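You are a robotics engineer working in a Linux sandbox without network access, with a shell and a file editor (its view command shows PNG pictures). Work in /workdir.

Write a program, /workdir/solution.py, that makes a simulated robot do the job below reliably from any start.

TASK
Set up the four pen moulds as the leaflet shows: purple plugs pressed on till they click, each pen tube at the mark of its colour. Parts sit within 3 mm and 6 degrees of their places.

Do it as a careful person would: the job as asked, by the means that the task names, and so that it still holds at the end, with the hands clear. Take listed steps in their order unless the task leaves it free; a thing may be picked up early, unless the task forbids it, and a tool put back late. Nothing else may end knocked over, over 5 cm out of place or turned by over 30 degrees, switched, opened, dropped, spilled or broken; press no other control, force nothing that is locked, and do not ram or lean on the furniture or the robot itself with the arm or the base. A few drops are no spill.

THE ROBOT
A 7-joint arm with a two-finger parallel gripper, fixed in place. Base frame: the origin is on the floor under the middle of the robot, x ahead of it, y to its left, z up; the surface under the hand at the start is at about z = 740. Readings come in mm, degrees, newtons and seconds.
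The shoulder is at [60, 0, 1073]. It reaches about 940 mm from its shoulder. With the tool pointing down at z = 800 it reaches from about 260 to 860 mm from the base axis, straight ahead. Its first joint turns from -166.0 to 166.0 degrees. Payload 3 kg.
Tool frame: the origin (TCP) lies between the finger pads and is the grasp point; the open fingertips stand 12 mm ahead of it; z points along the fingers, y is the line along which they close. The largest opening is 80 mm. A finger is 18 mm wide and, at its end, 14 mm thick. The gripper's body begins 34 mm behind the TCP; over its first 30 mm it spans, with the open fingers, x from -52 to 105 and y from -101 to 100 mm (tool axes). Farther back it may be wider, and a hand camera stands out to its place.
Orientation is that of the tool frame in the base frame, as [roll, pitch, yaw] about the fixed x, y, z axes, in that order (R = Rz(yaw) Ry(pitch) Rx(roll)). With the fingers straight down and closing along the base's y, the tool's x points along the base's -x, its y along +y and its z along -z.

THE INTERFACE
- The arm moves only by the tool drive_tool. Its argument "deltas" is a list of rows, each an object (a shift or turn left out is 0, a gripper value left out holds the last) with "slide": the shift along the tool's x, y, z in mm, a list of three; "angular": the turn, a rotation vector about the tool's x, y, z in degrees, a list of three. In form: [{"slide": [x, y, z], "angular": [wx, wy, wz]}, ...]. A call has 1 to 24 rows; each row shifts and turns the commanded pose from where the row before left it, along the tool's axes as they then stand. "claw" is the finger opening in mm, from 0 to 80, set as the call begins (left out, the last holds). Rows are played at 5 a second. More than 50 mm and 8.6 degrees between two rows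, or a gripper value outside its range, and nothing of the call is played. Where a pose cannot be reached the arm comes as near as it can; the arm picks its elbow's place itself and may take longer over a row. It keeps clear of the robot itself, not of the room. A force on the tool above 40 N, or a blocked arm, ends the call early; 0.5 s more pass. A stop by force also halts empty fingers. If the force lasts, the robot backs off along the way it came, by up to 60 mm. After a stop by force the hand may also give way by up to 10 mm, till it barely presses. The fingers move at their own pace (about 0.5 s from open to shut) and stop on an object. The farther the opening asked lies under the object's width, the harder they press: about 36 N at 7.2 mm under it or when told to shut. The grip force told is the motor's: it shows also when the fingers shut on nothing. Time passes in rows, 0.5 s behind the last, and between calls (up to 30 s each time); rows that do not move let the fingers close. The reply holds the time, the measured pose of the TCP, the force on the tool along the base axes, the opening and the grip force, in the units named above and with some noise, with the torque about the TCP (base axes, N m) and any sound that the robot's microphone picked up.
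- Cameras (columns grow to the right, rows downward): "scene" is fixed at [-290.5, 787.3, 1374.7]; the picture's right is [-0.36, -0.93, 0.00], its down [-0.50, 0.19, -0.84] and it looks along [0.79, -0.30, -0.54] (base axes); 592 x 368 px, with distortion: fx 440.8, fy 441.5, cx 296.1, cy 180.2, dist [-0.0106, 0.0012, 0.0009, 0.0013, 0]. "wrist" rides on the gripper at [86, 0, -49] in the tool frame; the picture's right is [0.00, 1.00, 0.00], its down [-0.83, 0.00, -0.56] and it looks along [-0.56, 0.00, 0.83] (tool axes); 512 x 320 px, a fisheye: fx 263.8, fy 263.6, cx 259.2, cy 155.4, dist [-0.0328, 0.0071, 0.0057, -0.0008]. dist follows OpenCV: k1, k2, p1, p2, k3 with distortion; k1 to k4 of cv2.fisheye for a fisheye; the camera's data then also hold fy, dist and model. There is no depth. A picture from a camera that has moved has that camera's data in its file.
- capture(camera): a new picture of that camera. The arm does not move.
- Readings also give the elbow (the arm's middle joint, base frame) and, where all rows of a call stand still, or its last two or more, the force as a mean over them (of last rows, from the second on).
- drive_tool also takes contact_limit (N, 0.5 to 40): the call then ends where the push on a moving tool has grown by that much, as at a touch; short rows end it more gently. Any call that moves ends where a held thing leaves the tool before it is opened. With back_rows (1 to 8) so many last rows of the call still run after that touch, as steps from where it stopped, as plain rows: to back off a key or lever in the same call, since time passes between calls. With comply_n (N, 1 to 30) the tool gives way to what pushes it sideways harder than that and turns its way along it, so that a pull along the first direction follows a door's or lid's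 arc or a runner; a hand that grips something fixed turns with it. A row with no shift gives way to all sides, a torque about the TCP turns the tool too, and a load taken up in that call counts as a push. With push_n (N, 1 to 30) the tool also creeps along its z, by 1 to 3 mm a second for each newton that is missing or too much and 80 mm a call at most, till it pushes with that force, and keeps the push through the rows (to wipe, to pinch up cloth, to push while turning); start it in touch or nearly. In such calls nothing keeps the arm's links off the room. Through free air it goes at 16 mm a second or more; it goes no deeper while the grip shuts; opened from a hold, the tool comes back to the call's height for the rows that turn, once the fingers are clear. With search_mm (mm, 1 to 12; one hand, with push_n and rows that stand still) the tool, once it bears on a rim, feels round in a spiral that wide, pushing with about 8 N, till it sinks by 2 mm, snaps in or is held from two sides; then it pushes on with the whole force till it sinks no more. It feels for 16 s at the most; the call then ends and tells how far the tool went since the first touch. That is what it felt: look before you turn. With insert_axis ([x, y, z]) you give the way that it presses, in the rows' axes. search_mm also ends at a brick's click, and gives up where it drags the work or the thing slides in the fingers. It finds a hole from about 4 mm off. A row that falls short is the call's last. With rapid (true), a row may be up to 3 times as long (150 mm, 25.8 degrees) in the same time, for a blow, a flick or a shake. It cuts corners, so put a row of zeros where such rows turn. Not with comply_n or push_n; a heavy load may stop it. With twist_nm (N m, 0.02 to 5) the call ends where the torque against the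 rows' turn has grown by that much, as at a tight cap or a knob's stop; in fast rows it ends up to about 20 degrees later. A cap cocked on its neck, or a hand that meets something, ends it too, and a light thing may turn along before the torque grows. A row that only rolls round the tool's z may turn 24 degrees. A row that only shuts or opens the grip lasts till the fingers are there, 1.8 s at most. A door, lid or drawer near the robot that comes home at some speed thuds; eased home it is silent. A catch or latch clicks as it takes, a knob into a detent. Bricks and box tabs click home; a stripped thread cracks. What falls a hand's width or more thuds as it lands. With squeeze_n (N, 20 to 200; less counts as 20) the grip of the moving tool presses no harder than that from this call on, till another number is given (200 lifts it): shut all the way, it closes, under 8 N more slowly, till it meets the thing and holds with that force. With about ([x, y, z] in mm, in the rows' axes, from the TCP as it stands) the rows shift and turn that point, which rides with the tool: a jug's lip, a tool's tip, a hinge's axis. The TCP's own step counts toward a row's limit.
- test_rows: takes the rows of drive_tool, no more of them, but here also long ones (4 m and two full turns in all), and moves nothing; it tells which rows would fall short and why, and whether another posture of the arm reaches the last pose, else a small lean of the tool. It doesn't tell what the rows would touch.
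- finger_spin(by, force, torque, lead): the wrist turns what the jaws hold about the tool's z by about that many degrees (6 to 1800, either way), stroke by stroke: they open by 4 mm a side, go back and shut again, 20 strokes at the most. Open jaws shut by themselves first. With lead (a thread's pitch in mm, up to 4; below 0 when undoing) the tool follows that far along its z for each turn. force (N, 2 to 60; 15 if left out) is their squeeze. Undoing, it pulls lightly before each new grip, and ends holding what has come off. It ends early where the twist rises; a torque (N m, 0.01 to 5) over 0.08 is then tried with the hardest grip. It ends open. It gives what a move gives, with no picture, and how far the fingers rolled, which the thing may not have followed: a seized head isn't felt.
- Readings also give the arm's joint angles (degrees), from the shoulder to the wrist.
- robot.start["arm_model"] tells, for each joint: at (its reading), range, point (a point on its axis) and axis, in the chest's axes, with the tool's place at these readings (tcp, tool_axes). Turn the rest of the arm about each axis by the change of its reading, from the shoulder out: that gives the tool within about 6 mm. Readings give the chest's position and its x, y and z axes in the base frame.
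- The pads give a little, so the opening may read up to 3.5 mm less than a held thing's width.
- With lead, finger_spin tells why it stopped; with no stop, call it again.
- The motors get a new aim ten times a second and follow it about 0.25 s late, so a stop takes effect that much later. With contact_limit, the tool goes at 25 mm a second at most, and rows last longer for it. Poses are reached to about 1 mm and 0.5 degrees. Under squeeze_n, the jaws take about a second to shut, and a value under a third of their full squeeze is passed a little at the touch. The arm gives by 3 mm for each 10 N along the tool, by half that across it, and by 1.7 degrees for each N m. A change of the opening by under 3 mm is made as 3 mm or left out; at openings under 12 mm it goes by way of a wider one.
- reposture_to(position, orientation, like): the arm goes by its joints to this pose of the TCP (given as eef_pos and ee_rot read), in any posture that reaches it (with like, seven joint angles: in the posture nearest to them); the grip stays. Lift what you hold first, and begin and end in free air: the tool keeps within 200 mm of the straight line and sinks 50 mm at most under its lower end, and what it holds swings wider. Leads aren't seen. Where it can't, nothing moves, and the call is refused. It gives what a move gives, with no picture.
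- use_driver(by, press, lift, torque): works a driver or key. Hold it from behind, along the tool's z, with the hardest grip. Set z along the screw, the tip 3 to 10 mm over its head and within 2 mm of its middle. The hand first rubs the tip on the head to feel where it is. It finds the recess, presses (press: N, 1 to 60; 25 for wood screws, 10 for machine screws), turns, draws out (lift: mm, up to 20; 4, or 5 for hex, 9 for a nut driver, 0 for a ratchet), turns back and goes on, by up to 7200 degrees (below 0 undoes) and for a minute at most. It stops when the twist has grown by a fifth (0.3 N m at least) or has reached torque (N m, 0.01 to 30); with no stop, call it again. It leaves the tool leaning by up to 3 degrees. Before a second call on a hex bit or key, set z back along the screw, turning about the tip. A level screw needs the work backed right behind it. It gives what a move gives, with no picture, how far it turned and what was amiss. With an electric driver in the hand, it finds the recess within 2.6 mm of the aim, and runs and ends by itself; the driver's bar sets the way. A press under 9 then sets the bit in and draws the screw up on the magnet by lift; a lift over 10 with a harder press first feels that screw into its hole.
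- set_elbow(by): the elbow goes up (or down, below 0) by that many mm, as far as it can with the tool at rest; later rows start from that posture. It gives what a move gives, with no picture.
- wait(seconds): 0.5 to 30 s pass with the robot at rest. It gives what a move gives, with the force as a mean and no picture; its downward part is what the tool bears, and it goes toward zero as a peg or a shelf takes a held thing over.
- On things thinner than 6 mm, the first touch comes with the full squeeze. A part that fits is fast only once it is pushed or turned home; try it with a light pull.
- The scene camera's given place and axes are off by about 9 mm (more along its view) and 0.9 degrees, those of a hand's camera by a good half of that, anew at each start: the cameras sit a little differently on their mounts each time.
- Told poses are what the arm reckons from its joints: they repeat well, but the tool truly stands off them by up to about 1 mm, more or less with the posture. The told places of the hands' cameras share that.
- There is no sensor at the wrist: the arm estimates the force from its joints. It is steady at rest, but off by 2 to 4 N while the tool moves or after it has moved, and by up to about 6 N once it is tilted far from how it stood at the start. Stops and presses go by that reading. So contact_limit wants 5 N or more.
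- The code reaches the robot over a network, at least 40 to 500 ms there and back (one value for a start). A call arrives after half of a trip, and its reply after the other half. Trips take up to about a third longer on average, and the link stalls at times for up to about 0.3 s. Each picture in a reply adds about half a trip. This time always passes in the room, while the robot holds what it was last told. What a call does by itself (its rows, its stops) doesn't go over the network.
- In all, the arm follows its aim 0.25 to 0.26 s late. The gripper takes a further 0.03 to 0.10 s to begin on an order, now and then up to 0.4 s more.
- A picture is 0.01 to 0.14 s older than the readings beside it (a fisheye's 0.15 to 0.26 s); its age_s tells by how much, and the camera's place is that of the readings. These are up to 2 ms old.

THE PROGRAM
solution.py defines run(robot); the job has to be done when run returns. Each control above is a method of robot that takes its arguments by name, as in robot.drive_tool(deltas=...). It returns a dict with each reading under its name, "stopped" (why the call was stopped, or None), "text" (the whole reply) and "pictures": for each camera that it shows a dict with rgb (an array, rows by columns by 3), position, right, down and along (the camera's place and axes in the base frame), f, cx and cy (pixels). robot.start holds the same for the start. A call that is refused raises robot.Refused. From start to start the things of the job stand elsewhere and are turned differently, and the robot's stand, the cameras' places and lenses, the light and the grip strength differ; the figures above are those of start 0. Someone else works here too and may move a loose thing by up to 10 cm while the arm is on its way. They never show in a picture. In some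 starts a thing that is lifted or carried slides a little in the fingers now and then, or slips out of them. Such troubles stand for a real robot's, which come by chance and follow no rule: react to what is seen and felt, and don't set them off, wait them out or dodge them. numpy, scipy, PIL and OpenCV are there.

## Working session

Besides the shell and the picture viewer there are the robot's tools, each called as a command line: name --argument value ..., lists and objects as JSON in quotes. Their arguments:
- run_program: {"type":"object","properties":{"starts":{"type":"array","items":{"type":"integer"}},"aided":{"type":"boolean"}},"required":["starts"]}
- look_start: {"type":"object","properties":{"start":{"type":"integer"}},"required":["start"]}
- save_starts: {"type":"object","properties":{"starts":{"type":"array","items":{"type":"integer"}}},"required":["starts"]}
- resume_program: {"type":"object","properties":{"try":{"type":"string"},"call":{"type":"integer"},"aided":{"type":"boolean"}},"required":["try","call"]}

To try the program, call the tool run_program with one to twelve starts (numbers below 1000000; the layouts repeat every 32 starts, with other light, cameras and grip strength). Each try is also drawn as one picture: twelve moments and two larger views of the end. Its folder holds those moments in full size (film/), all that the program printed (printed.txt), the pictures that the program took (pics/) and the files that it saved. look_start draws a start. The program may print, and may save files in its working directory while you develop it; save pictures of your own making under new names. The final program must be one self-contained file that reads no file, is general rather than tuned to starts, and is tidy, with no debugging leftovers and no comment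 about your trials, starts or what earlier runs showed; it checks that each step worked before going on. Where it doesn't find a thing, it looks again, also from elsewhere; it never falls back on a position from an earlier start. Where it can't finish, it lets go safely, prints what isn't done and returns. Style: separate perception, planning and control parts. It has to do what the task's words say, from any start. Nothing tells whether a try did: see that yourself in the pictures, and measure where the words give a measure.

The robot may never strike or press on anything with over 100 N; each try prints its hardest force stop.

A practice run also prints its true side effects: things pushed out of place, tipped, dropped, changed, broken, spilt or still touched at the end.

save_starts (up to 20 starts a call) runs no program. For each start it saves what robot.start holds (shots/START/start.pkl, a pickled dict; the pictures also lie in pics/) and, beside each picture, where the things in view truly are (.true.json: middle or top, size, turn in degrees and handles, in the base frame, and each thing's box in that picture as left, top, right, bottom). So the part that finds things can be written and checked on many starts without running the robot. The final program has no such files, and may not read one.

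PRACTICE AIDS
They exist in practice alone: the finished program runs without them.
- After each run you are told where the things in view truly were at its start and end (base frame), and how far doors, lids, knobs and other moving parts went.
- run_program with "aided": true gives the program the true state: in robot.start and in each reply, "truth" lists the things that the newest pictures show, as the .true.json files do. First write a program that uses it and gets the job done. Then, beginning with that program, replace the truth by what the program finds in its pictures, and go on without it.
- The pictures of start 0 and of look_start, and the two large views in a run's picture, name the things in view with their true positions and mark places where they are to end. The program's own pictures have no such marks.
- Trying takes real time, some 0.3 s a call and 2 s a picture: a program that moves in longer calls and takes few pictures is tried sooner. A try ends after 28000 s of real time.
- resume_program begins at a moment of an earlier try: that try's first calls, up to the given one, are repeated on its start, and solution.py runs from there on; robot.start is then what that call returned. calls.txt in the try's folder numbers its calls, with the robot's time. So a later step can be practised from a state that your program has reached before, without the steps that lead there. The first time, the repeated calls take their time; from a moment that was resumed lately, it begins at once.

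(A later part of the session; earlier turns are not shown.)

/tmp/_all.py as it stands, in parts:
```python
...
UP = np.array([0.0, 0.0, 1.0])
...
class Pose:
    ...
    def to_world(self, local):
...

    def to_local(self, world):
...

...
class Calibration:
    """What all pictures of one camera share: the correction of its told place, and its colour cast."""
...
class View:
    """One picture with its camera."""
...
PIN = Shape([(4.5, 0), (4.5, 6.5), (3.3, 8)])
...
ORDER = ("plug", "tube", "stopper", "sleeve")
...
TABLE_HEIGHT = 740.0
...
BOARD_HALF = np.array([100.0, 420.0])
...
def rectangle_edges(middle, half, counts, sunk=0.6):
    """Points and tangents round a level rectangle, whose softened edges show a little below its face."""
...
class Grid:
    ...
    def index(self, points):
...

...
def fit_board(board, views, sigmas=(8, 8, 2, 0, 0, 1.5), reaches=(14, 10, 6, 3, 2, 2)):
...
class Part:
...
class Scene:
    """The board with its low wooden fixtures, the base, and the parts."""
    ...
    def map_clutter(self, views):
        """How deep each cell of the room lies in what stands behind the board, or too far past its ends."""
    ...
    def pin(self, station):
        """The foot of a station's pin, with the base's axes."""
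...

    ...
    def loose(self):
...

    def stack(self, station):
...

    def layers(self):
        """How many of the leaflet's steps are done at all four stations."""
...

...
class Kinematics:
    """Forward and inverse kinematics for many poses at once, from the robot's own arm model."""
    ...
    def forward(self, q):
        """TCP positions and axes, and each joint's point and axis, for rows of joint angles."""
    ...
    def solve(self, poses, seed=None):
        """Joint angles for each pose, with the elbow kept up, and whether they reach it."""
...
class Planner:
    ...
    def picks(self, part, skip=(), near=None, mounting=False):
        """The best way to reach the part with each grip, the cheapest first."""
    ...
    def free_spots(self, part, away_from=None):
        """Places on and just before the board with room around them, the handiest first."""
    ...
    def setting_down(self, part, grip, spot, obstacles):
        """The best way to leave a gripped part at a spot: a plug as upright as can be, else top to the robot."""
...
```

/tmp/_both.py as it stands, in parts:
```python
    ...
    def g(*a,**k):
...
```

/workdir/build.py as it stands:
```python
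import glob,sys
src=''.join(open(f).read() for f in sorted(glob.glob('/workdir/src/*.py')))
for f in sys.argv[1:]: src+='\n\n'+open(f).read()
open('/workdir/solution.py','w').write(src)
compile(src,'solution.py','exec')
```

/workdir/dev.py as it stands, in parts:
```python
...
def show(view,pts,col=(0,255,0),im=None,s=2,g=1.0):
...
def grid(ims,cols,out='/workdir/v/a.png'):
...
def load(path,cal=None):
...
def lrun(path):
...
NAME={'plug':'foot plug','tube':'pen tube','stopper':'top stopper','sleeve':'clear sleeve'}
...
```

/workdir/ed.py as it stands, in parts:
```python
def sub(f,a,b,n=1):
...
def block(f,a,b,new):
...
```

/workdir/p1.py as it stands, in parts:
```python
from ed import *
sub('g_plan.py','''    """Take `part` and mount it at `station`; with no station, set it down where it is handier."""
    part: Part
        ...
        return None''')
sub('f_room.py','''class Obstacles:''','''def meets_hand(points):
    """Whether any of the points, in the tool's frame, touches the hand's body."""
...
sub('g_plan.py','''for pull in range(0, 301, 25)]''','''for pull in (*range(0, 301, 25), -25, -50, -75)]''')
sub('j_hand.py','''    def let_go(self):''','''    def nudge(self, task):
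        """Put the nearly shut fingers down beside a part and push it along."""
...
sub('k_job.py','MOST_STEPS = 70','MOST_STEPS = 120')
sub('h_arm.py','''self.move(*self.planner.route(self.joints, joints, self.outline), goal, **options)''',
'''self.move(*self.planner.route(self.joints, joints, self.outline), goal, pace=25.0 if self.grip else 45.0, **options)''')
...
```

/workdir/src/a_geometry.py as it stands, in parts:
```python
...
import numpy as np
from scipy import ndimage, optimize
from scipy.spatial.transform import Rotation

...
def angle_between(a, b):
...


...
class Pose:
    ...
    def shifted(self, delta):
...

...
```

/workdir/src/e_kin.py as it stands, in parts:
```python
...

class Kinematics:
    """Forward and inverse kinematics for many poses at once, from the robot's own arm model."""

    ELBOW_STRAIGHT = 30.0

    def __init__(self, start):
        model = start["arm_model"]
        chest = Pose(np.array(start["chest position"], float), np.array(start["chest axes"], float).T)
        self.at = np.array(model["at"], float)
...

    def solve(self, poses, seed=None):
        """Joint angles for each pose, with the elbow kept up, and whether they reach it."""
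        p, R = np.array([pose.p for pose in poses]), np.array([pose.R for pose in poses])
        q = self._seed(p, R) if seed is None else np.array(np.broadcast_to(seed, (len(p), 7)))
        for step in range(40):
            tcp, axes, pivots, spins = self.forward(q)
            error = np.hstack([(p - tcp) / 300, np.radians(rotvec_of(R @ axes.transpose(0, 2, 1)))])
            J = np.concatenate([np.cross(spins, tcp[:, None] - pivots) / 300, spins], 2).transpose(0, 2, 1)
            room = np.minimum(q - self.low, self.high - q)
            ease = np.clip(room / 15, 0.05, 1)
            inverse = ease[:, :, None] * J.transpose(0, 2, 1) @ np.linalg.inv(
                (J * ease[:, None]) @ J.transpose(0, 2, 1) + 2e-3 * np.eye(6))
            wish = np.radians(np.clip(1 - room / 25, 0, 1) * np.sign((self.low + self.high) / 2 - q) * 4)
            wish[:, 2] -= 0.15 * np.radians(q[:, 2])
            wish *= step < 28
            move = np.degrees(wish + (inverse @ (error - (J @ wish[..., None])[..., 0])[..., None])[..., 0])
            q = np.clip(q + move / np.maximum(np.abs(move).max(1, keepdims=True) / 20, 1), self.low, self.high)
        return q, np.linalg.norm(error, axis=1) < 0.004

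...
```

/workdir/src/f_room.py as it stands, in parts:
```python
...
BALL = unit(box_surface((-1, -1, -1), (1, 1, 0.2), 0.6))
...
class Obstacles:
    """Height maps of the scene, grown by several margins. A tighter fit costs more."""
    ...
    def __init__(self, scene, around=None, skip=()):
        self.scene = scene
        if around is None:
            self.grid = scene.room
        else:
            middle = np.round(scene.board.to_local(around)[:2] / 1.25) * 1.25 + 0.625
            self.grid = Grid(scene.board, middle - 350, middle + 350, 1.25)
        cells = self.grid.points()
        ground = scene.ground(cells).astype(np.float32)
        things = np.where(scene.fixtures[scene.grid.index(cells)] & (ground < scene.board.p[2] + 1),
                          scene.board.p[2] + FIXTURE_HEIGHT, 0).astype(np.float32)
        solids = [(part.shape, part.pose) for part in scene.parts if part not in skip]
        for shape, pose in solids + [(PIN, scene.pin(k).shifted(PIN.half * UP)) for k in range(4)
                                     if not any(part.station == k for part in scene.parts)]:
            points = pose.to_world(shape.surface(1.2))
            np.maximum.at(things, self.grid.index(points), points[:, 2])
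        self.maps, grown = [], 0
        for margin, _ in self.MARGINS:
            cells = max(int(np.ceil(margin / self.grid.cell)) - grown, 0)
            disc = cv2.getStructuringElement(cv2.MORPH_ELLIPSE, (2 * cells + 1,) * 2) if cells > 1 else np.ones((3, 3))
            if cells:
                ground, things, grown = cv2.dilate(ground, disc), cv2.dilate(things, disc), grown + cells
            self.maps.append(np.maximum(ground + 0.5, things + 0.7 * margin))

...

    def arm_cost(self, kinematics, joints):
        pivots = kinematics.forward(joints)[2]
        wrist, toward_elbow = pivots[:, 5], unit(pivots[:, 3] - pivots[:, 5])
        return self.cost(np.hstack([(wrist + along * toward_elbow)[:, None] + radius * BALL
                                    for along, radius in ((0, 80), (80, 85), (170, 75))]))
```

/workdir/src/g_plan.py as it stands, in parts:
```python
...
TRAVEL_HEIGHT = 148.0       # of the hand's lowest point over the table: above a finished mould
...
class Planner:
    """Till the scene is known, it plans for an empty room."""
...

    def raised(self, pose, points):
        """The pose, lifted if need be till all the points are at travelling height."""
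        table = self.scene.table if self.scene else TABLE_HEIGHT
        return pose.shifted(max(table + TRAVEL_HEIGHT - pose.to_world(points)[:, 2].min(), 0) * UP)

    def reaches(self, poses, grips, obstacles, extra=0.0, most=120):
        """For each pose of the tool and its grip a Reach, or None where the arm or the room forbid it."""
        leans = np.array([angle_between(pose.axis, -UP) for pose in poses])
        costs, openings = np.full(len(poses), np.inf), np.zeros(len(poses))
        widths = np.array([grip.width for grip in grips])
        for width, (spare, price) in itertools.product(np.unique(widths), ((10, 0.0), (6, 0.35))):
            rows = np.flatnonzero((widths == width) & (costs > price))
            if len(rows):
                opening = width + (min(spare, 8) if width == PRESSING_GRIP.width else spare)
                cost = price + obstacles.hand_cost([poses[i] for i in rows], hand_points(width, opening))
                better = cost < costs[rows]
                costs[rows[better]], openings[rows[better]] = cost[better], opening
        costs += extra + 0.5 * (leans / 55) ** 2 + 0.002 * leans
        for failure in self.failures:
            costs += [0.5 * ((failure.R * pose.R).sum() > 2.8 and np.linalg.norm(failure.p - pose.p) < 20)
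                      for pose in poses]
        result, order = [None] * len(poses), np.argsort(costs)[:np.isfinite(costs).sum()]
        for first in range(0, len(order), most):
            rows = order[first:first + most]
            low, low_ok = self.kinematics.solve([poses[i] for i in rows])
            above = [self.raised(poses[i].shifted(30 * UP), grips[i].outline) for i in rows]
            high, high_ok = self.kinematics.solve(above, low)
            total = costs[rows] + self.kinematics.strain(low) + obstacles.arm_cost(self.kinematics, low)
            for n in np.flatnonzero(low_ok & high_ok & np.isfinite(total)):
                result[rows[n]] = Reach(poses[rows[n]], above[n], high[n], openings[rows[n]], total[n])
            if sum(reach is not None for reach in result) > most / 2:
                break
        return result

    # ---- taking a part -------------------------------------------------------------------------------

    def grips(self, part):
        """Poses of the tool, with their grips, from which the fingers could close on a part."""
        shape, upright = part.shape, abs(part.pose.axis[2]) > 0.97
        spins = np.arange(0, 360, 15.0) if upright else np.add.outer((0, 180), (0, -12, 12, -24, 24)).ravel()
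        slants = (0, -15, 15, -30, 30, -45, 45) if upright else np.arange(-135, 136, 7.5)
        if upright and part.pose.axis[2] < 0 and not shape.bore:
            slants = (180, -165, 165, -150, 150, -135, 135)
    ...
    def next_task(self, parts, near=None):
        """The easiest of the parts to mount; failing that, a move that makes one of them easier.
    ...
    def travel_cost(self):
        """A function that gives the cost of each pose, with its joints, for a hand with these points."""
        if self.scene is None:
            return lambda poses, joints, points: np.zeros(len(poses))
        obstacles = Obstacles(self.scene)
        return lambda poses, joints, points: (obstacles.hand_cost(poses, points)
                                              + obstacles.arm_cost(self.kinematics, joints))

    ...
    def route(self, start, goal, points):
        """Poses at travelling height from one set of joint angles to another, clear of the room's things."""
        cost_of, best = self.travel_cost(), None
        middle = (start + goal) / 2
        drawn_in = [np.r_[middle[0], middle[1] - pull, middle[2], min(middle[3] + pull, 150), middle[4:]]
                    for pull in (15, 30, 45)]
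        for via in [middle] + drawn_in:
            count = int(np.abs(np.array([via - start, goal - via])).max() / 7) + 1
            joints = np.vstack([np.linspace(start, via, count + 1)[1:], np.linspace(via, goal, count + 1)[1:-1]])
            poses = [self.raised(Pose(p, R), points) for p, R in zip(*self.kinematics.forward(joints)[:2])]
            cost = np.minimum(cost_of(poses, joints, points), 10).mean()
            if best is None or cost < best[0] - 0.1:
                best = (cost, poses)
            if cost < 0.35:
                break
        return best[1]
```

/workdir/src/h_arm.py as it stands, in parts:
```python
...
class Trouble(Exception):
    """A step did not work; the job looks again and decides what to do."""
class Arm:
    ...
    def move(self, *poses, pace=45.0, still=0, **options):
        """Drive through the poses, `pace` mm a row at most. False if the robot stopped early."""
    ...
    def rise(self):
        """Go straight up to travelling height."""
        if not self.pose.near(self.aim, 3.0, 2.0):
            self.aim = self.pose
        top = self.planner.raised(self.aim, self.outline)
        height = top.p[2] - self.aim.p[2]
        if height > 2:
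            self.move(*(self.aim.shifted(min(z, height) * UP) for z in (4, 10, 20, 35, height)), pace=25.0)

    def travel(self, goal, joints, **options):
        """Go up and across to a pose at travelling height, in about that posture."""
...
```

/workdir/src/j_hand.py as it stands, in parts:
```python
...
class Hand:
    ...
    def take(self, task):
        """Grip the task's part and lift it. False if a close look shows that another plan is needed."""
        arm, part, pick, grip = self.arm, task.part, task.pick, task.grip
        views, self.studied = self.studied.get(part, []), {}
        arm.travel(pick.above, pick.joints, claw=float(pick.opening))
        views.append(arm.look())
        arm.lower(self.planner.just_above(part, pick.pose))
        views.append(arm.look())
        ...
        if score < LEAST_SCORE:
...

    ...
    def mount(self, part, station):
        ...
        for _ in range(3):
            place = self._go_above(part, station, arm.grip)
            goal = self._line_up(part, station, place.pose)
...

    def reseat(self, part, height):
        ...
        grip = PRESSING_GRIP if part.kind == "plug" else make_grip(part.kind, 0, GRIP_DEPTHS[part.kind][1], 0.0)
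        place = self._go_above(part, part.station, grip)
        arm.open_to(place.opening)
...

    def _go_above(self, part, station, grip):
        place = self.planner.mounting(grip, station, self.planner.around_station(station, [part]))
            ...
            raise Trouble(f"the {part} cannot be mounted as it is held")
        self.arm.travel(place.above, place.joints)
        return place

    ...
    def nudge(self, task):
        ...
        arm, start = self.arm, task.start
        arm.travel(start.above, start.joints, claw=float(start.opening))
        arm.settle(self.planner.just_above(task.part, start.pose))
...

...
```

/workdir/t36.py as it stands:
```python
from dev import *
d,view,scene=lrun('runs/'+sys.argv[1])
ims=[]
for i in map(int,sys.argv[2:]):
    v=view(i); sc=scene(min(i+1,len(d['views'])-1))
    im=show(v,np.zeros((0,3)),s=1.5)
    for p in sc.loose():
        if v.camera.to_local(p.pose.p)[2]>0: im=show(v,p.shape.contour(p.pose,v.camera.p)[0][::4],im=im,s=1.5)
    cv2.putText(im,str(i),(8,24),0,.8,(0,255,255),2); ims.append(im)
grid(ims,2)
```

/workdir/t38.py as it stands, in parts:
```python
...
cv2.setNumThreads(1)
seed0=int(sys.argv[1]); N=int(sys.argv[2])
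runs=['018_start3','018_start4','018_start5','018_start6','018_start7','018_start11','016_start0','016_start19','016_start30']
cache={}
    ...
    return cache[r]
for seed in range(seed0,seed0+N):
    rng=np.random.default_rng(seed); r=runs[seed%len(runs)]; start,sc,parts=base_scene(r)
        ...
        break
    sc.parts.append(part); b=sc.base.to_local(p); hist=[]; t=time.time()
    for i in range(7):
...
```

```bash
cd /workdir && python3 t36.py 020_start13 100 101 102 104; cp v/a.png v/b.png; python3 t36.py 020_start10 141 142 143 145; python3 -c "
import cv2,numpy as np
a,b=cv2.imread('v/a.png'),cv2.imread('v/b.png'); cv2.imwrite('v/a.png',cv2.resize(np.vstack([b,a]),None,fx=.8,fy=.8,interpolation=cv2.INTER_AREA))"
```

```text
(no output)
```

View /workdir/v/a.png

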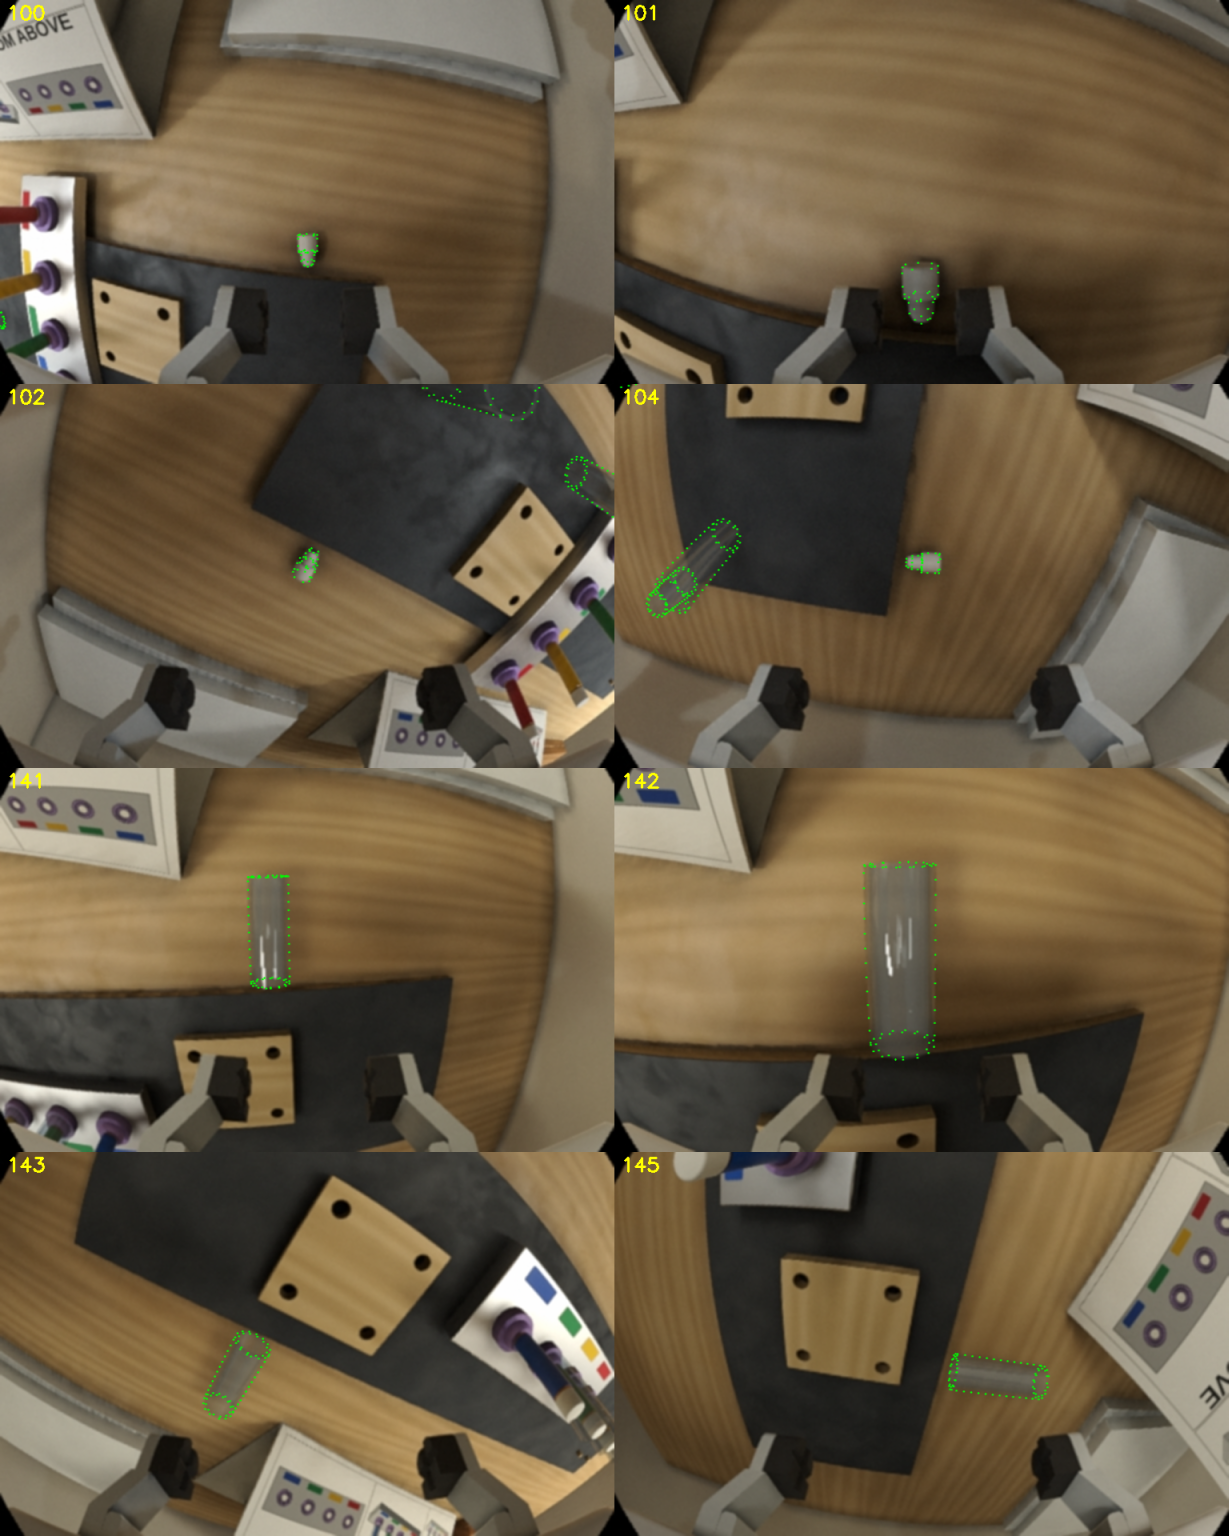

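```bash
cd /workdir && cat > t39.py <<'E'
from dev import *
ims=[]
for r,idx,j in (('020_start13',(101,104),101),('020_start10',(142,145),142)):
    d,view,scene=lrun('runs/'+r)
    for i in idx:
        v=view(i); sc=scene(i); pts=rectangle_edges((0,0),BOARD_HALF,(60,200),0)[0]
        im=show(v,sc.board.to_world(pts),s=1.5); im=show(v,sc.board.to_world(pts-(0,0,12)),(0,0,255),im=im,s=1.5); ims.append(im)
    v=view(j); print(r,'board z',sc.board.p[2],'tool in board',sc.board.to_local(v.tool.p),sc.board.R.T@v.tool.axis, v.o['q'])
    b,f=fit_board(sc.board,[view(i) for i in range(j-1,j+4)],(3,3,0,0,0,.5),(6,3,2)); print(f.x,f.support)
grid(ims,2)
E
python3 t39.py; sed -n 473,477p runs/020_start13/calls.txt | cut -c1-300; grep -B3 "get round" runs/020_start1[03]/log.txt | cut -c1-140
```

```text
020_start13 board z 752.4962006755879 tool in board [ 122.21 -361.94   33.7 ] [ 0.59  0.06 -0.8 ] [ -13.8   73.1   43.4   78.7  -46.1   15.3 -195.2]
[0.41 0.24 0.   0.   0.   0.03] 0.6089115142822266
020_start10 board z 751.2873160086206 tool in board [ 115.83 -246.13   54.71] [ 0.38 -0.19 -0.91] [   7.8   71.5   23.1   55.2  -35.3   33.3 -190.6]
[ 0.4   0.28  0.    0.    0.   -0.02] 0.7876275777816772
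473 817.8 s capture
474 819.4 s drive_tool
475 822.0 s drive_tool
476 824.4 s drive_tool
477 826.2 s drive_tool
runs/020_start10/log.txt- 1073 c643    again v142 sleeve 0.77 [ 0.1 -0.2 -0.4] tilt 90 err [-0.2 -0.8 -0.2] tilt 90
runs/020_start10/log.txt- 1075 c645    settle [-0.5 -0.3 -0. ] aim [0. 0. 0.]
runs/020_start10/log.txt- 1079 c646    feel [ 5.3 -0.6 15.5] F [-1.8  1.6  1.3] ang 1.4
runs/020_start10/log.txt: 1079 c646 TROUBLE the fingers do not get round the sleeve
--
runs/020_start13/log.txt-  818 c473    again v101 stopper 0.54 [-0.2 -0.1  0.2] tilt 91 err [-0.5 -1.   1.2] tilt 91
runs/020_start13/log.txt-  819 c474    settle [-0.3 -0.2 -0.6] aim [0. 0. 0.]
runs/020_start13/log.txt-  822 c475    feel [ 1.7 -1.2  4.9] F [-0.1  1.1 -0.6] ang 0.3
runs/020_start13/log.txt:  822 c475 TROUBLE the fingers do not get round the stopper
--
runs/020_start13/log.txt-  860 c494    again v106 stopper 0.56 [ 0.  -0.   0.4] tilt 91 err [-0.5 -1.1  1.2] tilt 91
runs/020_start13/log.txt-  863 c496    settle [0.4 0.  0.1] aim [0. 0. 0.]
runs/020_start13/log.txt-  866 c497    feel [2. 0. 6.] F [-2.6  1.9 -0.5] ang 0.3
runs/020_start13/log.txt:  866 c497 TROUBLE the fingers do not get round the stopper
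```

View /workdir/v/a.png

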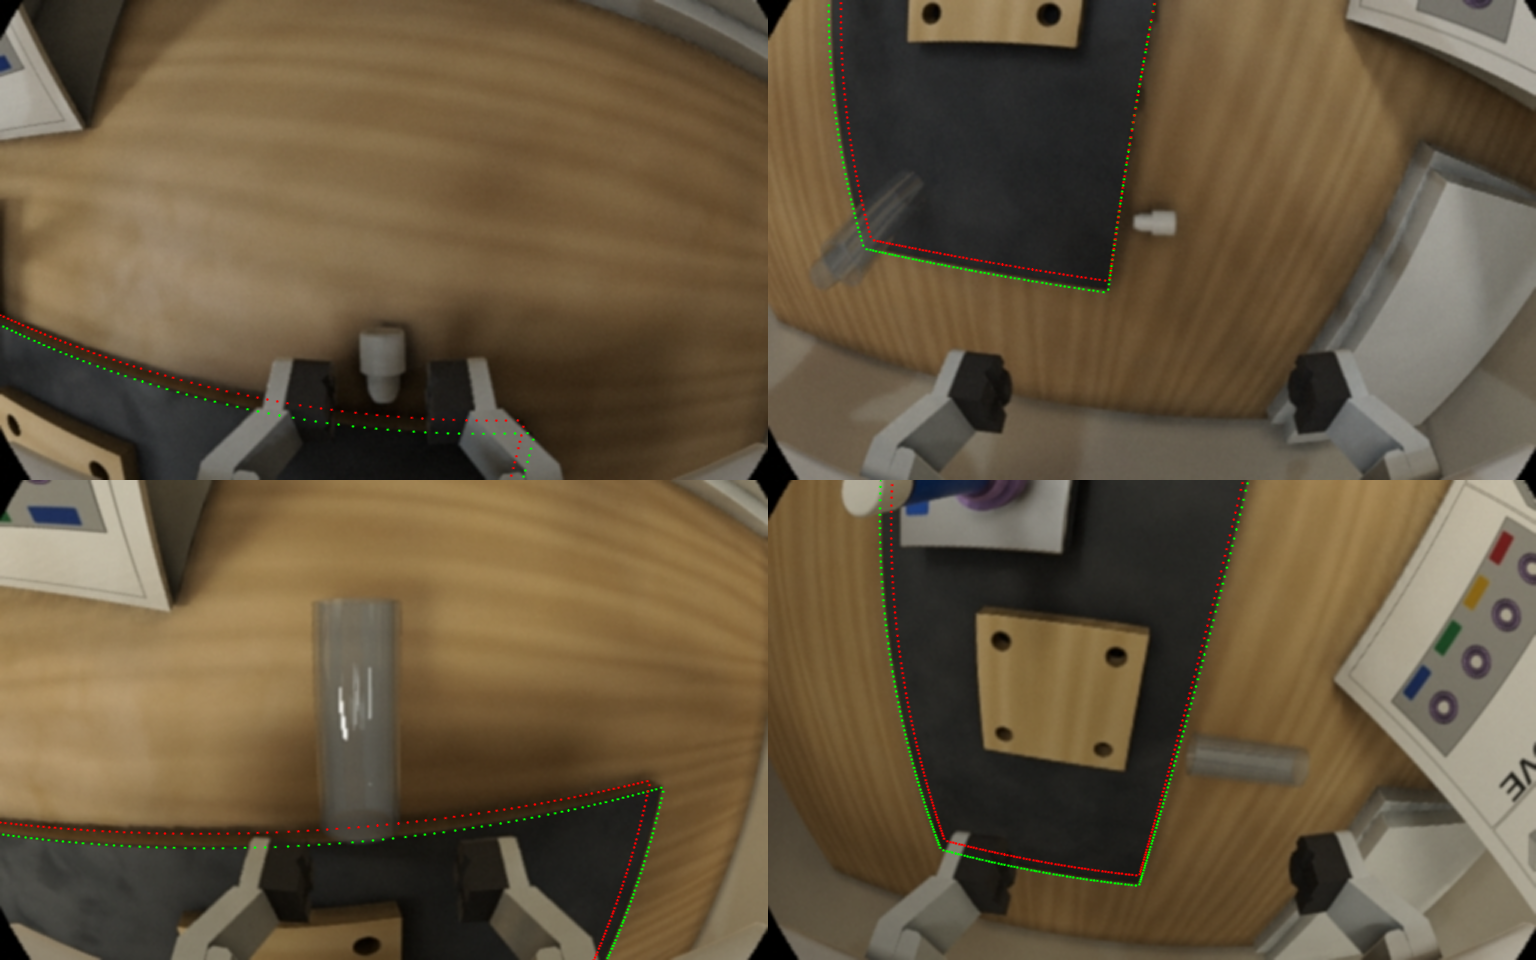

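```bash
cd /workdir && cat > x5.py <<'E'
def run(robot):
    np.set_printoptions(precision=1,suppress=True)
    def rd(r): return np.array(r['eef_pos']),Rotation.from_euler('xyz',r['ee_rot'],degrees=True).as_matrix()
    r=robot.wait(seconds=0.5); p0,R=rd(r); out=[]
    r=robot.drive_tool(deltas=[{'slide':(R.T@[0,0,-2.]).tolist()}]*8+[{'slide':[0,0,0]}]*2)
    for i in range(16):
        r=robot.drive_tool(deltas=[{'slide':(R.T@[0,0,-1.5]).tolist()}]+[{'slide':[0,0,0]}]*2)
        p,_=rd(r); print('%.1f'%(-16-1.5*(i+1)),p-p0,np.array(r['wrist_force']),np.array(r['ft_torque'])*10)
        if np.linalg.norm(r['wrist_force'])>14: break
    print(p,r['joint angles'],r['elbow'])
    robot.capture(camera='scene'); robot.capture(camera='wrist')
E
python3 build.py x5.py
```

```text
(no output)
```

resume_program --try "020_start13" --call 474

```text
start 13: the program ran to its end; ended at 843 s after 20 calls; force stops 0; side effects: pm sleeve3 is still touched; picture: runs/021_start13/film.png
truly, at the start (base frame, mm): pen mould base middle [553.0, 412.0, 766.0], turned -132.0 degrees; pen tube middle [246.0, 747.0, 782.0], turned -98.0 degrees; top stopper middle [801.0, 300.0, 747.0], turned -38.0 degrees; clear sleeve middle [673.0, 60.0, 754.0], turned -10.0 degrees; pen tube middle [135.0, 718.0, 782.0], turned -164.0 degrees; top stopper middle [347.0, 428.0, 752.0], turned -93.0 degrees; clear sleeve middle [558.0, 265.0, 792.0], turned -31.0 degrees; pen tube middle [274.0, 728.0, 782.0], turned -45.0 degrees; top stopper middle [539.0, 563.0, 747.0], turned -50.0 degrees; clear sleeve middle [721.0, 340.0, 792.0], turned -170.0 degrees; pen tube middle [183.0, 649.0, 782.0], turned -19.0 degrees; top stopper middle [687.0, 249.0, 764.0], turned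 112.0 degrees; clear sleeve middle [682.0, 184.0, 792.0], turned -89.0 degrees; foot plug middle [217.0, 571.0, 769.0], turned -96.0 degrees; foot plug middle [256.0, 507.0, 763.0], turned -86.0 degrees; foot plug middle [320.0, 681.0, 769.0], turned 45.0 degrees
truly, at the end (base frame, mm): pen mould base middle [554.0, 412.0, 766.0], turned -132.0 degrees; pen tube middle [622.0, 476.0, 822.0], turned -94.0 degrees; top stopper middle [803.0, 298.0, 748.0], turned -38.0 degrees; clear sleeve middle [673.0, 60.0, 754.0], turned -10.0 degrees; pen tube middle [581.0, 430.0, 823.0], turned -161.0 degrees; top stopper middle [581.0, 431.0, 854.0], turned -90.0 degrees; clear sleeve middle [558.0, 265.0, 792.0], turned -31.0 degrees; pen tube middle [539.0, 384.0, 823.0], turned -117.0 degrees; top stopper middle [539.0, 385.0, 855.0], turned 42.0 degrees; clear sleeve middle [398.0, 465.0, 792.0], turned 145.0 degrees; pen tube middle [498.0, 338.0, 824.0], turned -16.0 degrees; top stopper middle [623.0, 477.0, 853.0], turned 115.0 degrees; clear sleeve middle [686.0, 186.0, 792.0], turned -89.0 degrees; foot plug middle [622.0, 476.0, 789.0], turned -108.0 degrees; foot plug middle [498.0, 338.0, 791.0], turned 149.0 degrees; foot plug middle [539.0, 384.0, 790.0], turned 108.0 degrees
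-17.5 [ -0.5  -0.4 -17. ] [ 0.2 -0.5 -1.6] [ 0.3 -0.7  0. ]
-19.0 [ -0.1  -0.5 -18.3] [-0.4 -0.3 -1.1] [-0.2 -1.2 -0.3]
-20.5 [ -0.2  -0.6 -20.6] [ 0.4 -1.9 -0.8] [ 1.2 -0.1  1.2]
-22.0 [  0.   -0.5 -21.6] [ 0.7 -1.2 -1. ] [0.6 0.1 1.2]
-23.5 [  0.   -0.4 -22.5] [ 0.3 -1.4 -1.2] [ 1.4 -0.4  1.2]
-25.0 [  0.3  -0.5 -24.4] [ 0.3 -1.3 -1.4] [ 1.2 -0.5  1.2]
-26.5 [  0.2  -0.9 -25.2] [ 0.1 -0.8 -2.1] [ 0.6 -1.   1. ]
-28.0 [  1.2  -1.3 -25.2] [-0.1 -0.7 -2.3] [ 0.5 -1.3  0.7]
-29.5 [  1.7  -1.1 -24.6] [ 0.1 -0.2 -2.2] [ 0.1 -0.9  0.3]
-31.0 [  2.2  -1.1 -24.3] [ 0.2 -0.2 -1.7] [-0.1 -0.5  0.2]
-32.5 [  2.8  -1.  -24.2] [ 0.6  0.4 -1.4] [-0.6 -0.2 -0.1]
-34.0 [  5.3  -1.6 -22.9] [ 0.   1.3 -1.9] [-0.9 -0.7 -1.1]
-35.5 [  5.9  -0.9 -22.3] [ 0.   1.3 -1.7] [-1.  -0.7 -0.8]
-37.0 [  6.   -1.  -22.2] [ 0.   1.5 -1.9] [-0.9 -0.9 -1.3]
-38.5 [  7.1  -1.3 -21.8] [ 0.   1.6 -2.1] [-0.8 -1.2 -1.6]
-40.0 [  8.   -1.2 -21.5] [ 0.1  1.9 -1.8] [-1.4 -1.  -1.8]
[808.4 298.3 764.5] [-12.9, 77.7, 43.8, 74.1, -46.3, 14.9, -198.7] [385.9, -16.2, 1082.1]
```

resume_program --try "020_start10" --call 645

```text
start 10: the program ran to its end; ended at 1097 s after 20 calls; force stops 0; side effects: pm stopper3 is still touched; picture: runs/022_start10/film.png
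truly, at the start (base frame, mm): pen mould base middle [582.0, 381.0, 767.0], turned -45.0 degrees; pen tube middle [333.0, 713.0, 782.0], turned -74.0 degrees; top stopper middle [533.0, 294.0, 747.0], turned -44.0 degrees; clear sleeve middle [909.0, 170.0, 792.0], turned 109.0 degrees; pen tube middle [307.0, 744.0, 748.0], turned -141.0 degrees; top stopper middle [822.0, 61.0, 764.0], turned -122.0 degrees; clear sleeve middle [786.0, 167.0, 792.0], turned -73.0 degrees; pen tube middle [393.0, 642.0, 782.0], turned -166.0 degrees; top stopper middle [674.0, 457.0, 764.0], turned -24.0 degrees; clear sleeve middle [880.0, 329.0, 754.0], turned 135.0 degrees; pen tube middle [318.0, 566.0, 782.0], turned -113.0 degrees; top stopper middle [846.0, 165.0, 764.0], turned -26.0 degrees; clear sleeve middle [632.0, 136.0, 755.0], turned 136.0 degrees; foot plug middle [362.0, 540.0, 769.0], turned -94.0 degrees; foot plug middle [462.0, 520.0, 769.0], turned 45.0 degrees; foot plug middle [420.0, 602.0, 769.0], turned -143.0 degrees
truly, at the end (base frame, mm): pen mould base middle [582.0, 381.0, 767.0], turned -45.0 degrees; top stopper middle [521.0, 452.0, 856.0], turned 141.0 degrees; clear sleeve middle [880.0, 329.0, 754.0], turned 135.0 degrees; foot plug middle [653.0, 321.0, 791.0], turned -138.0 degrees; black work board middle [600.0, 399.0, 752.0], turned -45.0 degrees; mould sheet middle [1171.0, 369.0, 750.0], turned -45.0 degrees; leaflet middle [837.0, 634.0, 873.0], turned -59.0 degrees; mould sheet middle [1182.0, 372.0, 770.0], turned -42.0 degrees
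-17.5 [  0.7   0.  -17.2] [-0.8  0.1  3.1] [-1.1  2.1  0.9]
-19.0 [  0.7   0.1 -19.4] [-1.1  0.2  3.1] [-1.7  1.9  0.8]
-20.5 [  0.6   0.  -20.3] [-1.   0.   3.2] [-1.7  1.9  1.1]
-22.0 [  0.8   0.  -21.9] [-1.  -0.8  3.1] [-1.3  2.8  2.4]
-23.5 [  0.9  -0.2 -23.4] [-0.9 -0.3  2.8] [-0.2  1.9  1.9]
-25.0 [  0.8  -0.1 -24.9] [-1.  -0.2  2.3] [-1.   1.2  1.4]
-26.5 [  1.1  -0.2 -27.4] [-0.9  0.3  2.3] [-1.4  1.8 -1.5]
-28.0 [  1.1  -0.3 -28.1] [-0.8  0.   2.6] [-1.6  1.4 -1. ]
-29.5 [  1.1   0.  -29.7] [-0.6 -0.4  2.6] [-1.7  1.8  0.7]
-31.0 [  1.3   0.  -29.9] [-0.7 -0.4  2.3] [-1.9  1.4  0.5]
-32.5 [  2.3  -0.2 -29.9] [-0.8 -0.4  1.6] [-0.6  0.2 -0.1]
-34.0 [  2.7  -0.6 -29.7] [-1.3 -0.3  1.4] [-0.5 -0.1 -0.8]
-35.5 [  2.8   0.3 -29.5] [-1.5 -0.6  1.3] [-0.3 -0.9 -1.2]
-37.0 [  3.5   0.5 -29.2] [-1.6 -0.5  1.4] [-1.  -1.2 -1.7]
-38.5 [  4.4  -0.1 -29. ] [-2.1  0.5  1.4] [-1.5 -0.4 -2. ]
-40.0 [  5.5  -0.2 -28.8] [-2.   0.4  1.5] [-2.1 -0.7 -1. ]
[860.6 306.1 776. ] [9.5, 77.3, 22.0, 49.1, -35.4, 31.9, -190.5] [376.1, 84.1, 1067.9]
```

```bash
cd /workdir && cat > t40.py <<'E'
from dev import *
for r,q,top,rad,vi in (('020_start13',[-13.4,76.5,43.6,75.5,-46.2,15.,-197.5],[682,184,832],14.8,101),('020_start10',[9.0,76.3,22.3,50.5,-35.4,32.2,-190.5],[654,321,868],7.5,142)):
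    d,view,scene=lrun('runs/'+r); K=Kinematics(d['start'])
    for qq in (q,{101:[-12.9, 77.7, 43.8, 74.1, -46.3, 14.9, -198.7],142:[9.5, 77.3, 22.0, 49.1, -35.4, 31.9, -190.5]}[vi]):
        p,R,piv,ax=K.forward(np.array(qq)); piv,ax=piv[0],ax[0]
        f=ax[4]*np.sign(ax[4]@(piv[5]-piv[3])); F=np.array([np.cross(ax[5],f),ax[5],f]).T
        print(r,'tcp',p[0],'wrist',piv[5],'contact in wrist frame (n, j6, fore)',(np.array(top)-piv[5])@F,'down',-UP@F)
    qs,ok=K.solve([Pose(p[0],R[0])]); print('planned',qs,ok,K.forward(qs)[2][0,3],piv[3])
print(K.low,K.high); print(K.points,K.axes,K.at)
E
python3 t40.py; ls runs/021_start13/pics runs/021_start13/film | head -30
```

```text
020_start13 tcp [807.24 295.06 767.47] wrist [666.13 162.87 882.3 ] contact in wrist frame (n, j6, fore) [23.24 -1.58 51.82] down [ 0.76 -0.17  0.62]
020_start13 tcp [809.5  297.71 763.05] wrist [667.48 165.51 876.73] contact in wrist frame (n, j6, fore) [20.71 -2.02 46.05] down [ 0.76 -0.18  0.62]
planned [[ -13.27   78.1    44.41   73.94  -47.57   15.25 -198.07]] [ True] [ 386.15  -17.66 1080.3 ] [ 386.19  -16.2  1081.92]
020_start10 tcp [858.55 305.43 777.12] wrist [710.07 228.48 927.48] contact in wrist frame (n, j6, fore) [ 33.53 115.11  29.43] down [0.83 0.14 0.54]
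020_start10 tcp [860.44 307.02 774.38] wrist [710.43 230.05 923.21] contact in wrist frame (n, j6, fore) [ 30.5  113.66  25.61] down [0.83 0.14 0.54]
planned [[  13.88   75.63   13.12   50.13  -23.01   29.8  -194.96]] [ True] [ 372.11   96.55 1073.63] [ 375.59   84.3  1067.87]
[-159.  -94. -159.   30. -159.  -28. -204.] [159.  94. 159. 169. 159. 174. 114.]
[[  60.1    0.2 1073. ]
 [  60.1    0.2 1073. ]
 [  29.7  -25.1 1386.5]
 [  91.6   28.4 1396.8]
 [ 379.2  276.7 1297.2]
 [ 379.2  276.7 1297.2]
 [ 445.6  334.  1190. ]] [[ 0.    0.    1.  ]
 [-0.64  0.77  0.  ]
 [-0.1  -0.08  0.99]
 [-0.65  0.76 -0.  ]
 [ 0.68  0.58 -0.45]
 [-0.65  0.76  0.  ]
 [-0.   -0.   -1.  ]] [ 39.8   -7.19   1.05 124.01   0.18  63.29  40.78]
runs/021_start13/film:
00_0s.png
01_35s.png
02_64s.png
03_123s.png
04_155s.png
05_220s.png
06_281s.png
07_393s.png
08_492s.png
09_675s.png
10_789s.png
11_843s.png

runs/021_start13/pics:
544_scene.json
544_scene.png
545_wrist.json
545_wrist.png
```

```bash
cd /workdir && pkill -f t38.py; cat > p2.py <<'E'
from ed import *
sub('a_geometry.py','from scipy import ndimage, optimize\n','from scipy import ndimage, optimize, spatial\n')
sub('e_kin.py','''class Kinematics:''','''# Balls that cover the wrist and the forearm: their places along the sixth joint's axis and toward the elbow.
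ARM_BALLS = np.array([(0, 0), (85, 0), (85, 60), (75, 130), (40, 200), (0, 260), (0, 330)], float)
ARM_RADII = np.array([58.0, 60.0, 48.0, 46.0, 60.0, 64.0, 70.0])


class Kinematics:''')
sub('e_kin.py','''    def solve(self, poses, seed=None):
        """Joint angles for each pose, with the elbow kept up, and whether they reach it."""''','''    def balls(self, q):
        """The middles of the arm's balls, for rows of joint angles."""
        _, _, pivots, axes = self.forward(q)
        return pivots[:, 5, None] + ARM_BALLS[:, :1] * axes[:, 5, None] - ARM_BALLS[:, 1:] * axes[:, 4, None]

    def solve(self, poses, seed=None, elbow_up=True):
        """Joint angles for each pose, and whether they reach it."""''')
sub('e_kin.py','wish *= step < 28','wish *= elbow_up and step < 28')
block('f_room.py','    def arm_cost(',None,'''    def arm_room(self, balls):
        """How far the arm stays from the parts, for each row of its balls."""
        return (self.parts.query(balls)[0] - ARM_RADII).min(1)

    def arm_cost(self, balls):
        """The robot may hold its elbow a little otherwise than planned, so the arm wants more room than the hand."""
        room = self.arm_room(balls)
        skin = balls[:, :, None] + (ARM_RADII[:, None, None] + 8) * BALL
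        return self.cost(skin.reshape(len(balls), -1, 3)) + np.where(room > 2, np.interp(room, (2, 20, 45), (2, 0.5, 0)), np.inf)
''')
sub('f_room.py','''        for shape, pose in solids + [(PIN, scene.pin(k).shifted(PIN.half * UP)) for k in range(4)
                                     if not any(part.station == k for part in scene.parts)]:
''','''        solids += [(PIN, scene.pin(k).shifted(PIN.half * UP)) for k in range(4) if not scene.stack(k)]
        self.parts = spatial.cKDTree(np.vstack([scene.base.p] + [pose.to_world(shape.feelers) for shape, pose in solids]))
        for shape, pose in solids:
''')
sub('g_plan.py','''    def raised(self, pose, points):
        """The pose, lifted if need be till all the points are at travelling height."""
        table = self.scene.table if self.scene else TABLE_HEIGHT
        return pose.shifted(max(table + TRAVEL_HEIGHT - pose.to_world(points)[:, 2].min(), 0) * UP)
''','''    def raised(self, pose, points, joints=None):
        """The pose, lifted if need be till all the points are at travelling height; given its joints, the wrist too."""
        table, lowest = self.scene.table if self.scene else TABLE_HEIGHT, pose.to_world(points)[:, 2].min()
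        if joints is not None:
            lowest = min(lowest, (self.kinematics.balls(joints)[0, :, 2] - ARM_RADII).min())
        return pose.shifted(max(table + TRAVEL_HEIGHT - lowest, 0) * UP)
''')
sub('g_plan.py','''            above = [self.raised(poses[i].shifted(30 * UP), grips[i].outline) for i in rows]
''','''            above = [self.raised(poses[i], grips[i].outline, joints) for i, joints in zip(rows, low)]
            above = [pose.shifted(max(poses[i].p[2] + 30 - pose.p[2], 0) * UP) for i, pose in zip(rows, above)]
''')
sub('g_plan.py','obstacles.arm_cost(self.kinematics, low)','obstacles.arm_cost(self.kinematics.balls(low))')
sub('g_plan.py','obstacles.arm_cost(self.kinematics, joints))','obstacles.arm_cost(self.kinematics.balls(joints)))')
sub('g_plan.py','''            poses = [self.raised(Pose(p, R), points) for p, R in zip(*self.kinematics.forward(joints)[:2])]
            cost = np.minimum(cost_of(poses, joints, points), 10).mean()''','''            poses = [self.raised(Pose(p, R), points, q) for q, p, R in zip(joints, *self.kinematics.forward(joints)[:2])]
            cost = np.minimum(cost_of(poses, self.kinematics.solve(poses, joints, False)[0], points), 10).mean()''')
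sub('g_plan.py','''    # ---- taking a part ''','''    def arm_fits(self, pose, joints, part):
        """Whether the arm, going on from its present posture, stays clear of the other parts at a pose."""
        balls = self.kinematics.balls(self.kinematics.solve([pose], joints, False)[0])
        return Obstacles(self.scene, skip=[part]).arm_room(balls)[0] > -3

    # ---- taking a part ''')
sub('h_arm.py','top = self.planner.raised(self.aim, self.outline)','top = self.planner.raised(self.aim, self.outline, self.joints)')
sub('j_hand.py','''        arm.travel(pick.above, pick.joints, claw=float(pick.opening))
''','''        self._go_above(part, pick, claw=float(pick.opening))
''')
sub('j_hand.py','place = self._go_above(part, station, arm.grip)','place = self._go_to_station(part, station, arm.grip)')
sub('j_hand.py','place = self._go_above(part, part.station, grip)','place = self._go_to_station(part, part.station, grip)')
sub('j_hand.py','''    def _go_above(self, part, station, grip):''','''    def _go_above(self, part, reach, **options):
        self.arm.travel(reach.above, reach.joints, **options)
        if not self.planner.arm_fits(reach.pose, self.arm.joints, part):
            self.planner.failures.append(reach.pose)
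            raise Trouble("the forearm would touch a part")

    def _go_to_station(self, part, station, grip):''')
sub('j_hand.py','''        self.arm.travel(place.above, place.joints)
        return place''','''        self._go_above(part, place)
        return place''')
sub('j_hand.py','''        arm.travel(place.above, place.joints)
        arm.move(place.pose''','''        self._go_above(part, place)
        arm.move(place.pose''')
sub('j_hand.py','arm.travel(start.above, start.joints, claw=float(start.opening))','self._go_above(task.part, start, claw=float(start.opening))')
E
python3 p2.py; cat > t41.py <<'E'
# replay logged planning situations with the present planner
from dev import *
def full(r,i):
    d,view,scene=lrun('runs/'+r); cal=Calibration(*d['cal'])
    n=min(j for j,o in enumerate(d['views']) if o['name']!='tour'); s0=d['views'][n]['scene']; s=d['views'][i]['scene']
    views=[View(o['pic'],cal,Pose(o['p'],o['R']),o['gap']) for o in d['views'][:n-8]]
    sc=Scene(Pose(*s['board']),Pose(*s['base']),views); sc.parts=[Part(k,Pose(p,R),c,st,1) for k,c,st,p,R in s0['parts']]; sc.map_clutter(views)
    sc.parts=[Part(k,Pose(p,R),c,st,1) for k,c,st,p,R in s['parts']]
    P=Planner(Kinematics(d['start'])); P.scene=sc; return d,view,sc,P
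def tell(T):
    if T is None: return None
    if isinstance(T,Nudge): return 'NUDGE %s %s cost %.1f'%(T.part,T.shift,T.cost)
    return '%s tilt %d at %s -> %s slant %d lean %d/%d cost %.1f+%.1f+%.1f'%(T.part,T.part.tilt,T.part.pose.p[:2],T.station,T.grip.slant,angle_between(T.pick.pose.axis,-UP),angle_between(T.place.pose.axis,-UP),T.grip.cost,T.pick.cost,T.place.cost)
if __name__=='__main__':
    for a in sys.argv[1:]:
        r,i=a.split(':'); d,view,sc,P=full(r,int(i)); kind=ORDER[sc.layers()]; t=time.time()
        print(a,tell(P.next_task([p for p in sc.loose() if p.kind==kind])),'%.0fs'%(time.time()-t))
E
python3 t41.py 020_start13:100 020_start10:141 020_start2:103 018_start7:155
```

```text
020_start13:100 stopper tilt 90 at [800.7  299.07] -> None slant 112 lean 21/22 cost 0.4+1.3+0.1 1s
020_start10:141 sleeve tilt 89 at [879.67 328.33] -> 3 slant -59 lean 32/60 cost 0.0+1.6+0.7 1s
020_start2:103 None 1s
018_start7:155 NUDGE sleeve [-44.21 -23.36   0.  ] cost 0.6 11s
```

```bash
cd /workdir && python3 - <<'E'
s=open('t38.py').read()
a=s.index('for seed in range(seed0'); b=s.index("    sc.parts.append(part)")
body=s[a:b].replace('for seed in range(seed0,seed0+N):','def make(seed):')+"    sc.parts.append(part); return r,sc,P,part,st,tilt\n"
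rest=s[b:].replace("    sc.parts.append(part); b=sc.base.to_local(p)","    r,sc,P,part,st,tilt=make(seed); p,R,kind=part.pose.p,part.pose.R,part.kind; b=sc.base.to_local(p)")
head=s[:a].replace("seed0=int(sys.argv[1]); N=int(sys.argv[2])\n","")
open('t38.py','w').write(head+body+"for seed in (eval(sys.argv[1]) if __name__=='__main__' else ()):\n"+rest)
E
cat > t42.py <<'E'
from t38 import *
from t41 import tell
for seed in eval(sys.argv[1]):
    r,sc,P,part,st,tilt=make(seed); pk=P.picks(part)
    print(seed,part,tilt,'base',sc.base.to_local(part.pose.p).round(),'board',sc.board.to_local(part.pose.p).round(),'picks',[(round(g.slant),round(angle_between(k.pose.axis,-UP)),round(float(k.cost),1)) for g,k in pk[:8]])
    if pk:
        for spot in P.free_spots(part)[:2]:
            ob=Obstacles(sc,spot,[part]); print('   ',[P.setting_down(part,g,spot,ob) is not None for g,k in pk[:10]])
E
python3 t42.py "[12,28,44,42,147,14,9,134,130]"
```

```text
12 stopper 180 base [  68. -116.   -9.] board [  1. 149.  12.] picks [(180, 0, 0.0), (180, 0, 0.0), (180, 0, 0.0), (180, 0, 0.0), (-165, 15, 0.1), (165, 15, 0.1), (-165, 15, 0.1), (165, 15, 0.1)]
    [False, False, False, False, False, False, False, False, False, False]
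    [False, False, False, False, False, False, False, False, False, False]
28 stopper 180 base [150. 135. -21.] board [-183.  -29.    0.] picks [(180, 0, 0.0), (180, 0, 0.0), (180, 0, 0.0), (180, 0, 0.0), (-165, 15, 0.1), (165, 15, 0.1), (-165, 15, 0.1)]
    [False, False, False, False, False, False, False]
    [False, False, False, False, False, False, False]
44 stopper 180 base [ 186. -102.  -18.] board [  36. -130.   12.] picks [(180, 0, 0.2), (180, 0, 0.2), (180, 0, 0.2), (180, 0, 0.2), (-165, 15, 0.2), (165, 15, 0.2), (-165, 15, 0.2), (165, 15, 0.2)]
    [False, False, False, False, False, False, False, False, False, False]
    [False, False, False, False, False, False, False, False, False, False]
42 plug 120 base [  79. -122.   -9.] board [-68. 207.  12.] picks [(120, 0, 0.0), (113, 8, 0.0), (128, 8, 0.0), (-105, 15, 0.1), (-113, 8, 0.1), (128, 12, 0.1), (113, 13, 0.1), (-97, 23, 0.1)]
    [False, False, False, False, False, False, False, False, False, False]
    [False, False, False, False, False, False, False, False, False, False]
147 plug 120 base [ 20.  83. -10.] board [ -3. -55.  12.] picks []
14 plug 120 base [105.  65. -18.] board [-202.   38.   -0.] picks []
9 blue tube 90 base [ 41.  85. -19.] board [-171.   62.   -4.] picks []
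134 sleeve 90 base [17. 84. -9.] board [-56. 104.  15.] picks []
130 stopper 91 base [-38.  76. -25.] board [-114.   32.   -4.] picks []
```

```bash
cd /workdir && cat > t43.py <<'E'
from dev import *
import collections
C=collections.defaultdict(list)
for r in sorted(glob.glob('runs/0[12]*_start*')):
    if not os.path.exists(r+'/data.pkl'): continue
    try: d=pickle.load(open(r+'/data.pkl','rb')); b=next(Pose(*o['scene']['board']) for o in d['views'] if o.get('scene'))
    except Exception: continue
    seen={}
    for o in d['views']:
        for t in o['truth'] or []:
            if t['name'] in NAME.values() or t['name'] in ('pen mould base','black work board'): continue
            c=t.get('centre') or t.get('top'); seen[t['name'],tuple(np.round(np.array(c)/5))]=t
    for (n,_),t in seen.items(): C[n].append((r[5:],b.to_local(np.array(t.get('centre') or t.get('top'),float)).round(),t.get('size'),round((t.get('turn',t.get('yaw',0))-b.heading+180)%360-180),t.get('tilt')))
for n,L in C.items():
    print(n,len(L))
    for l in L[:(14 if n=='leaflet' else 4)]: print('   ',*l)
print(t)
E
python3 t43.py
```

```text
leaflet 2
    016_start7 [396.   0. 121.] [420.0, 193.0, 265.0] -93 0
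    018_start7 [396.   0. 121.] [420.0, 193.0, 265.0] -93 0
oak board 5
    016_start7 [384. 424.  -1.] [310.0, 200.0, 22.0] -90 0
    016_start7 [394. 430.  21.] [310.0, 200.0, 22.0] -87 0
    018_start7 [383. 424.  -1.] [310.0, 200.0, 22.0] -90 0
    018_start7 [393. 430.  21.] [310.0, 200.0, 22.0] -87 0
mould sheet 4
    018_start7 [ 383. -426.   -2.] [310.0, 200.0, 20.0] -90 0
    018_start7 [ 393. -432.   18.] [310.0, 200.0, 20.0] -87 0
    020_start20 [ 380. -429.   -1.] [310.0, 200.0, 20.0] -91 0
    020_start20 [ 390. -436.   19.] [310.0, 200.0, 20.0] -88 0
{'name': 'foot plug', 'centre': [601.0, -175.0, 790.0], 'size': [34.0, 34.0, 34.0], 'yaw': -116.0, 'tilt': 1, 'foot_top_z': [772.0, 807.0]}
```

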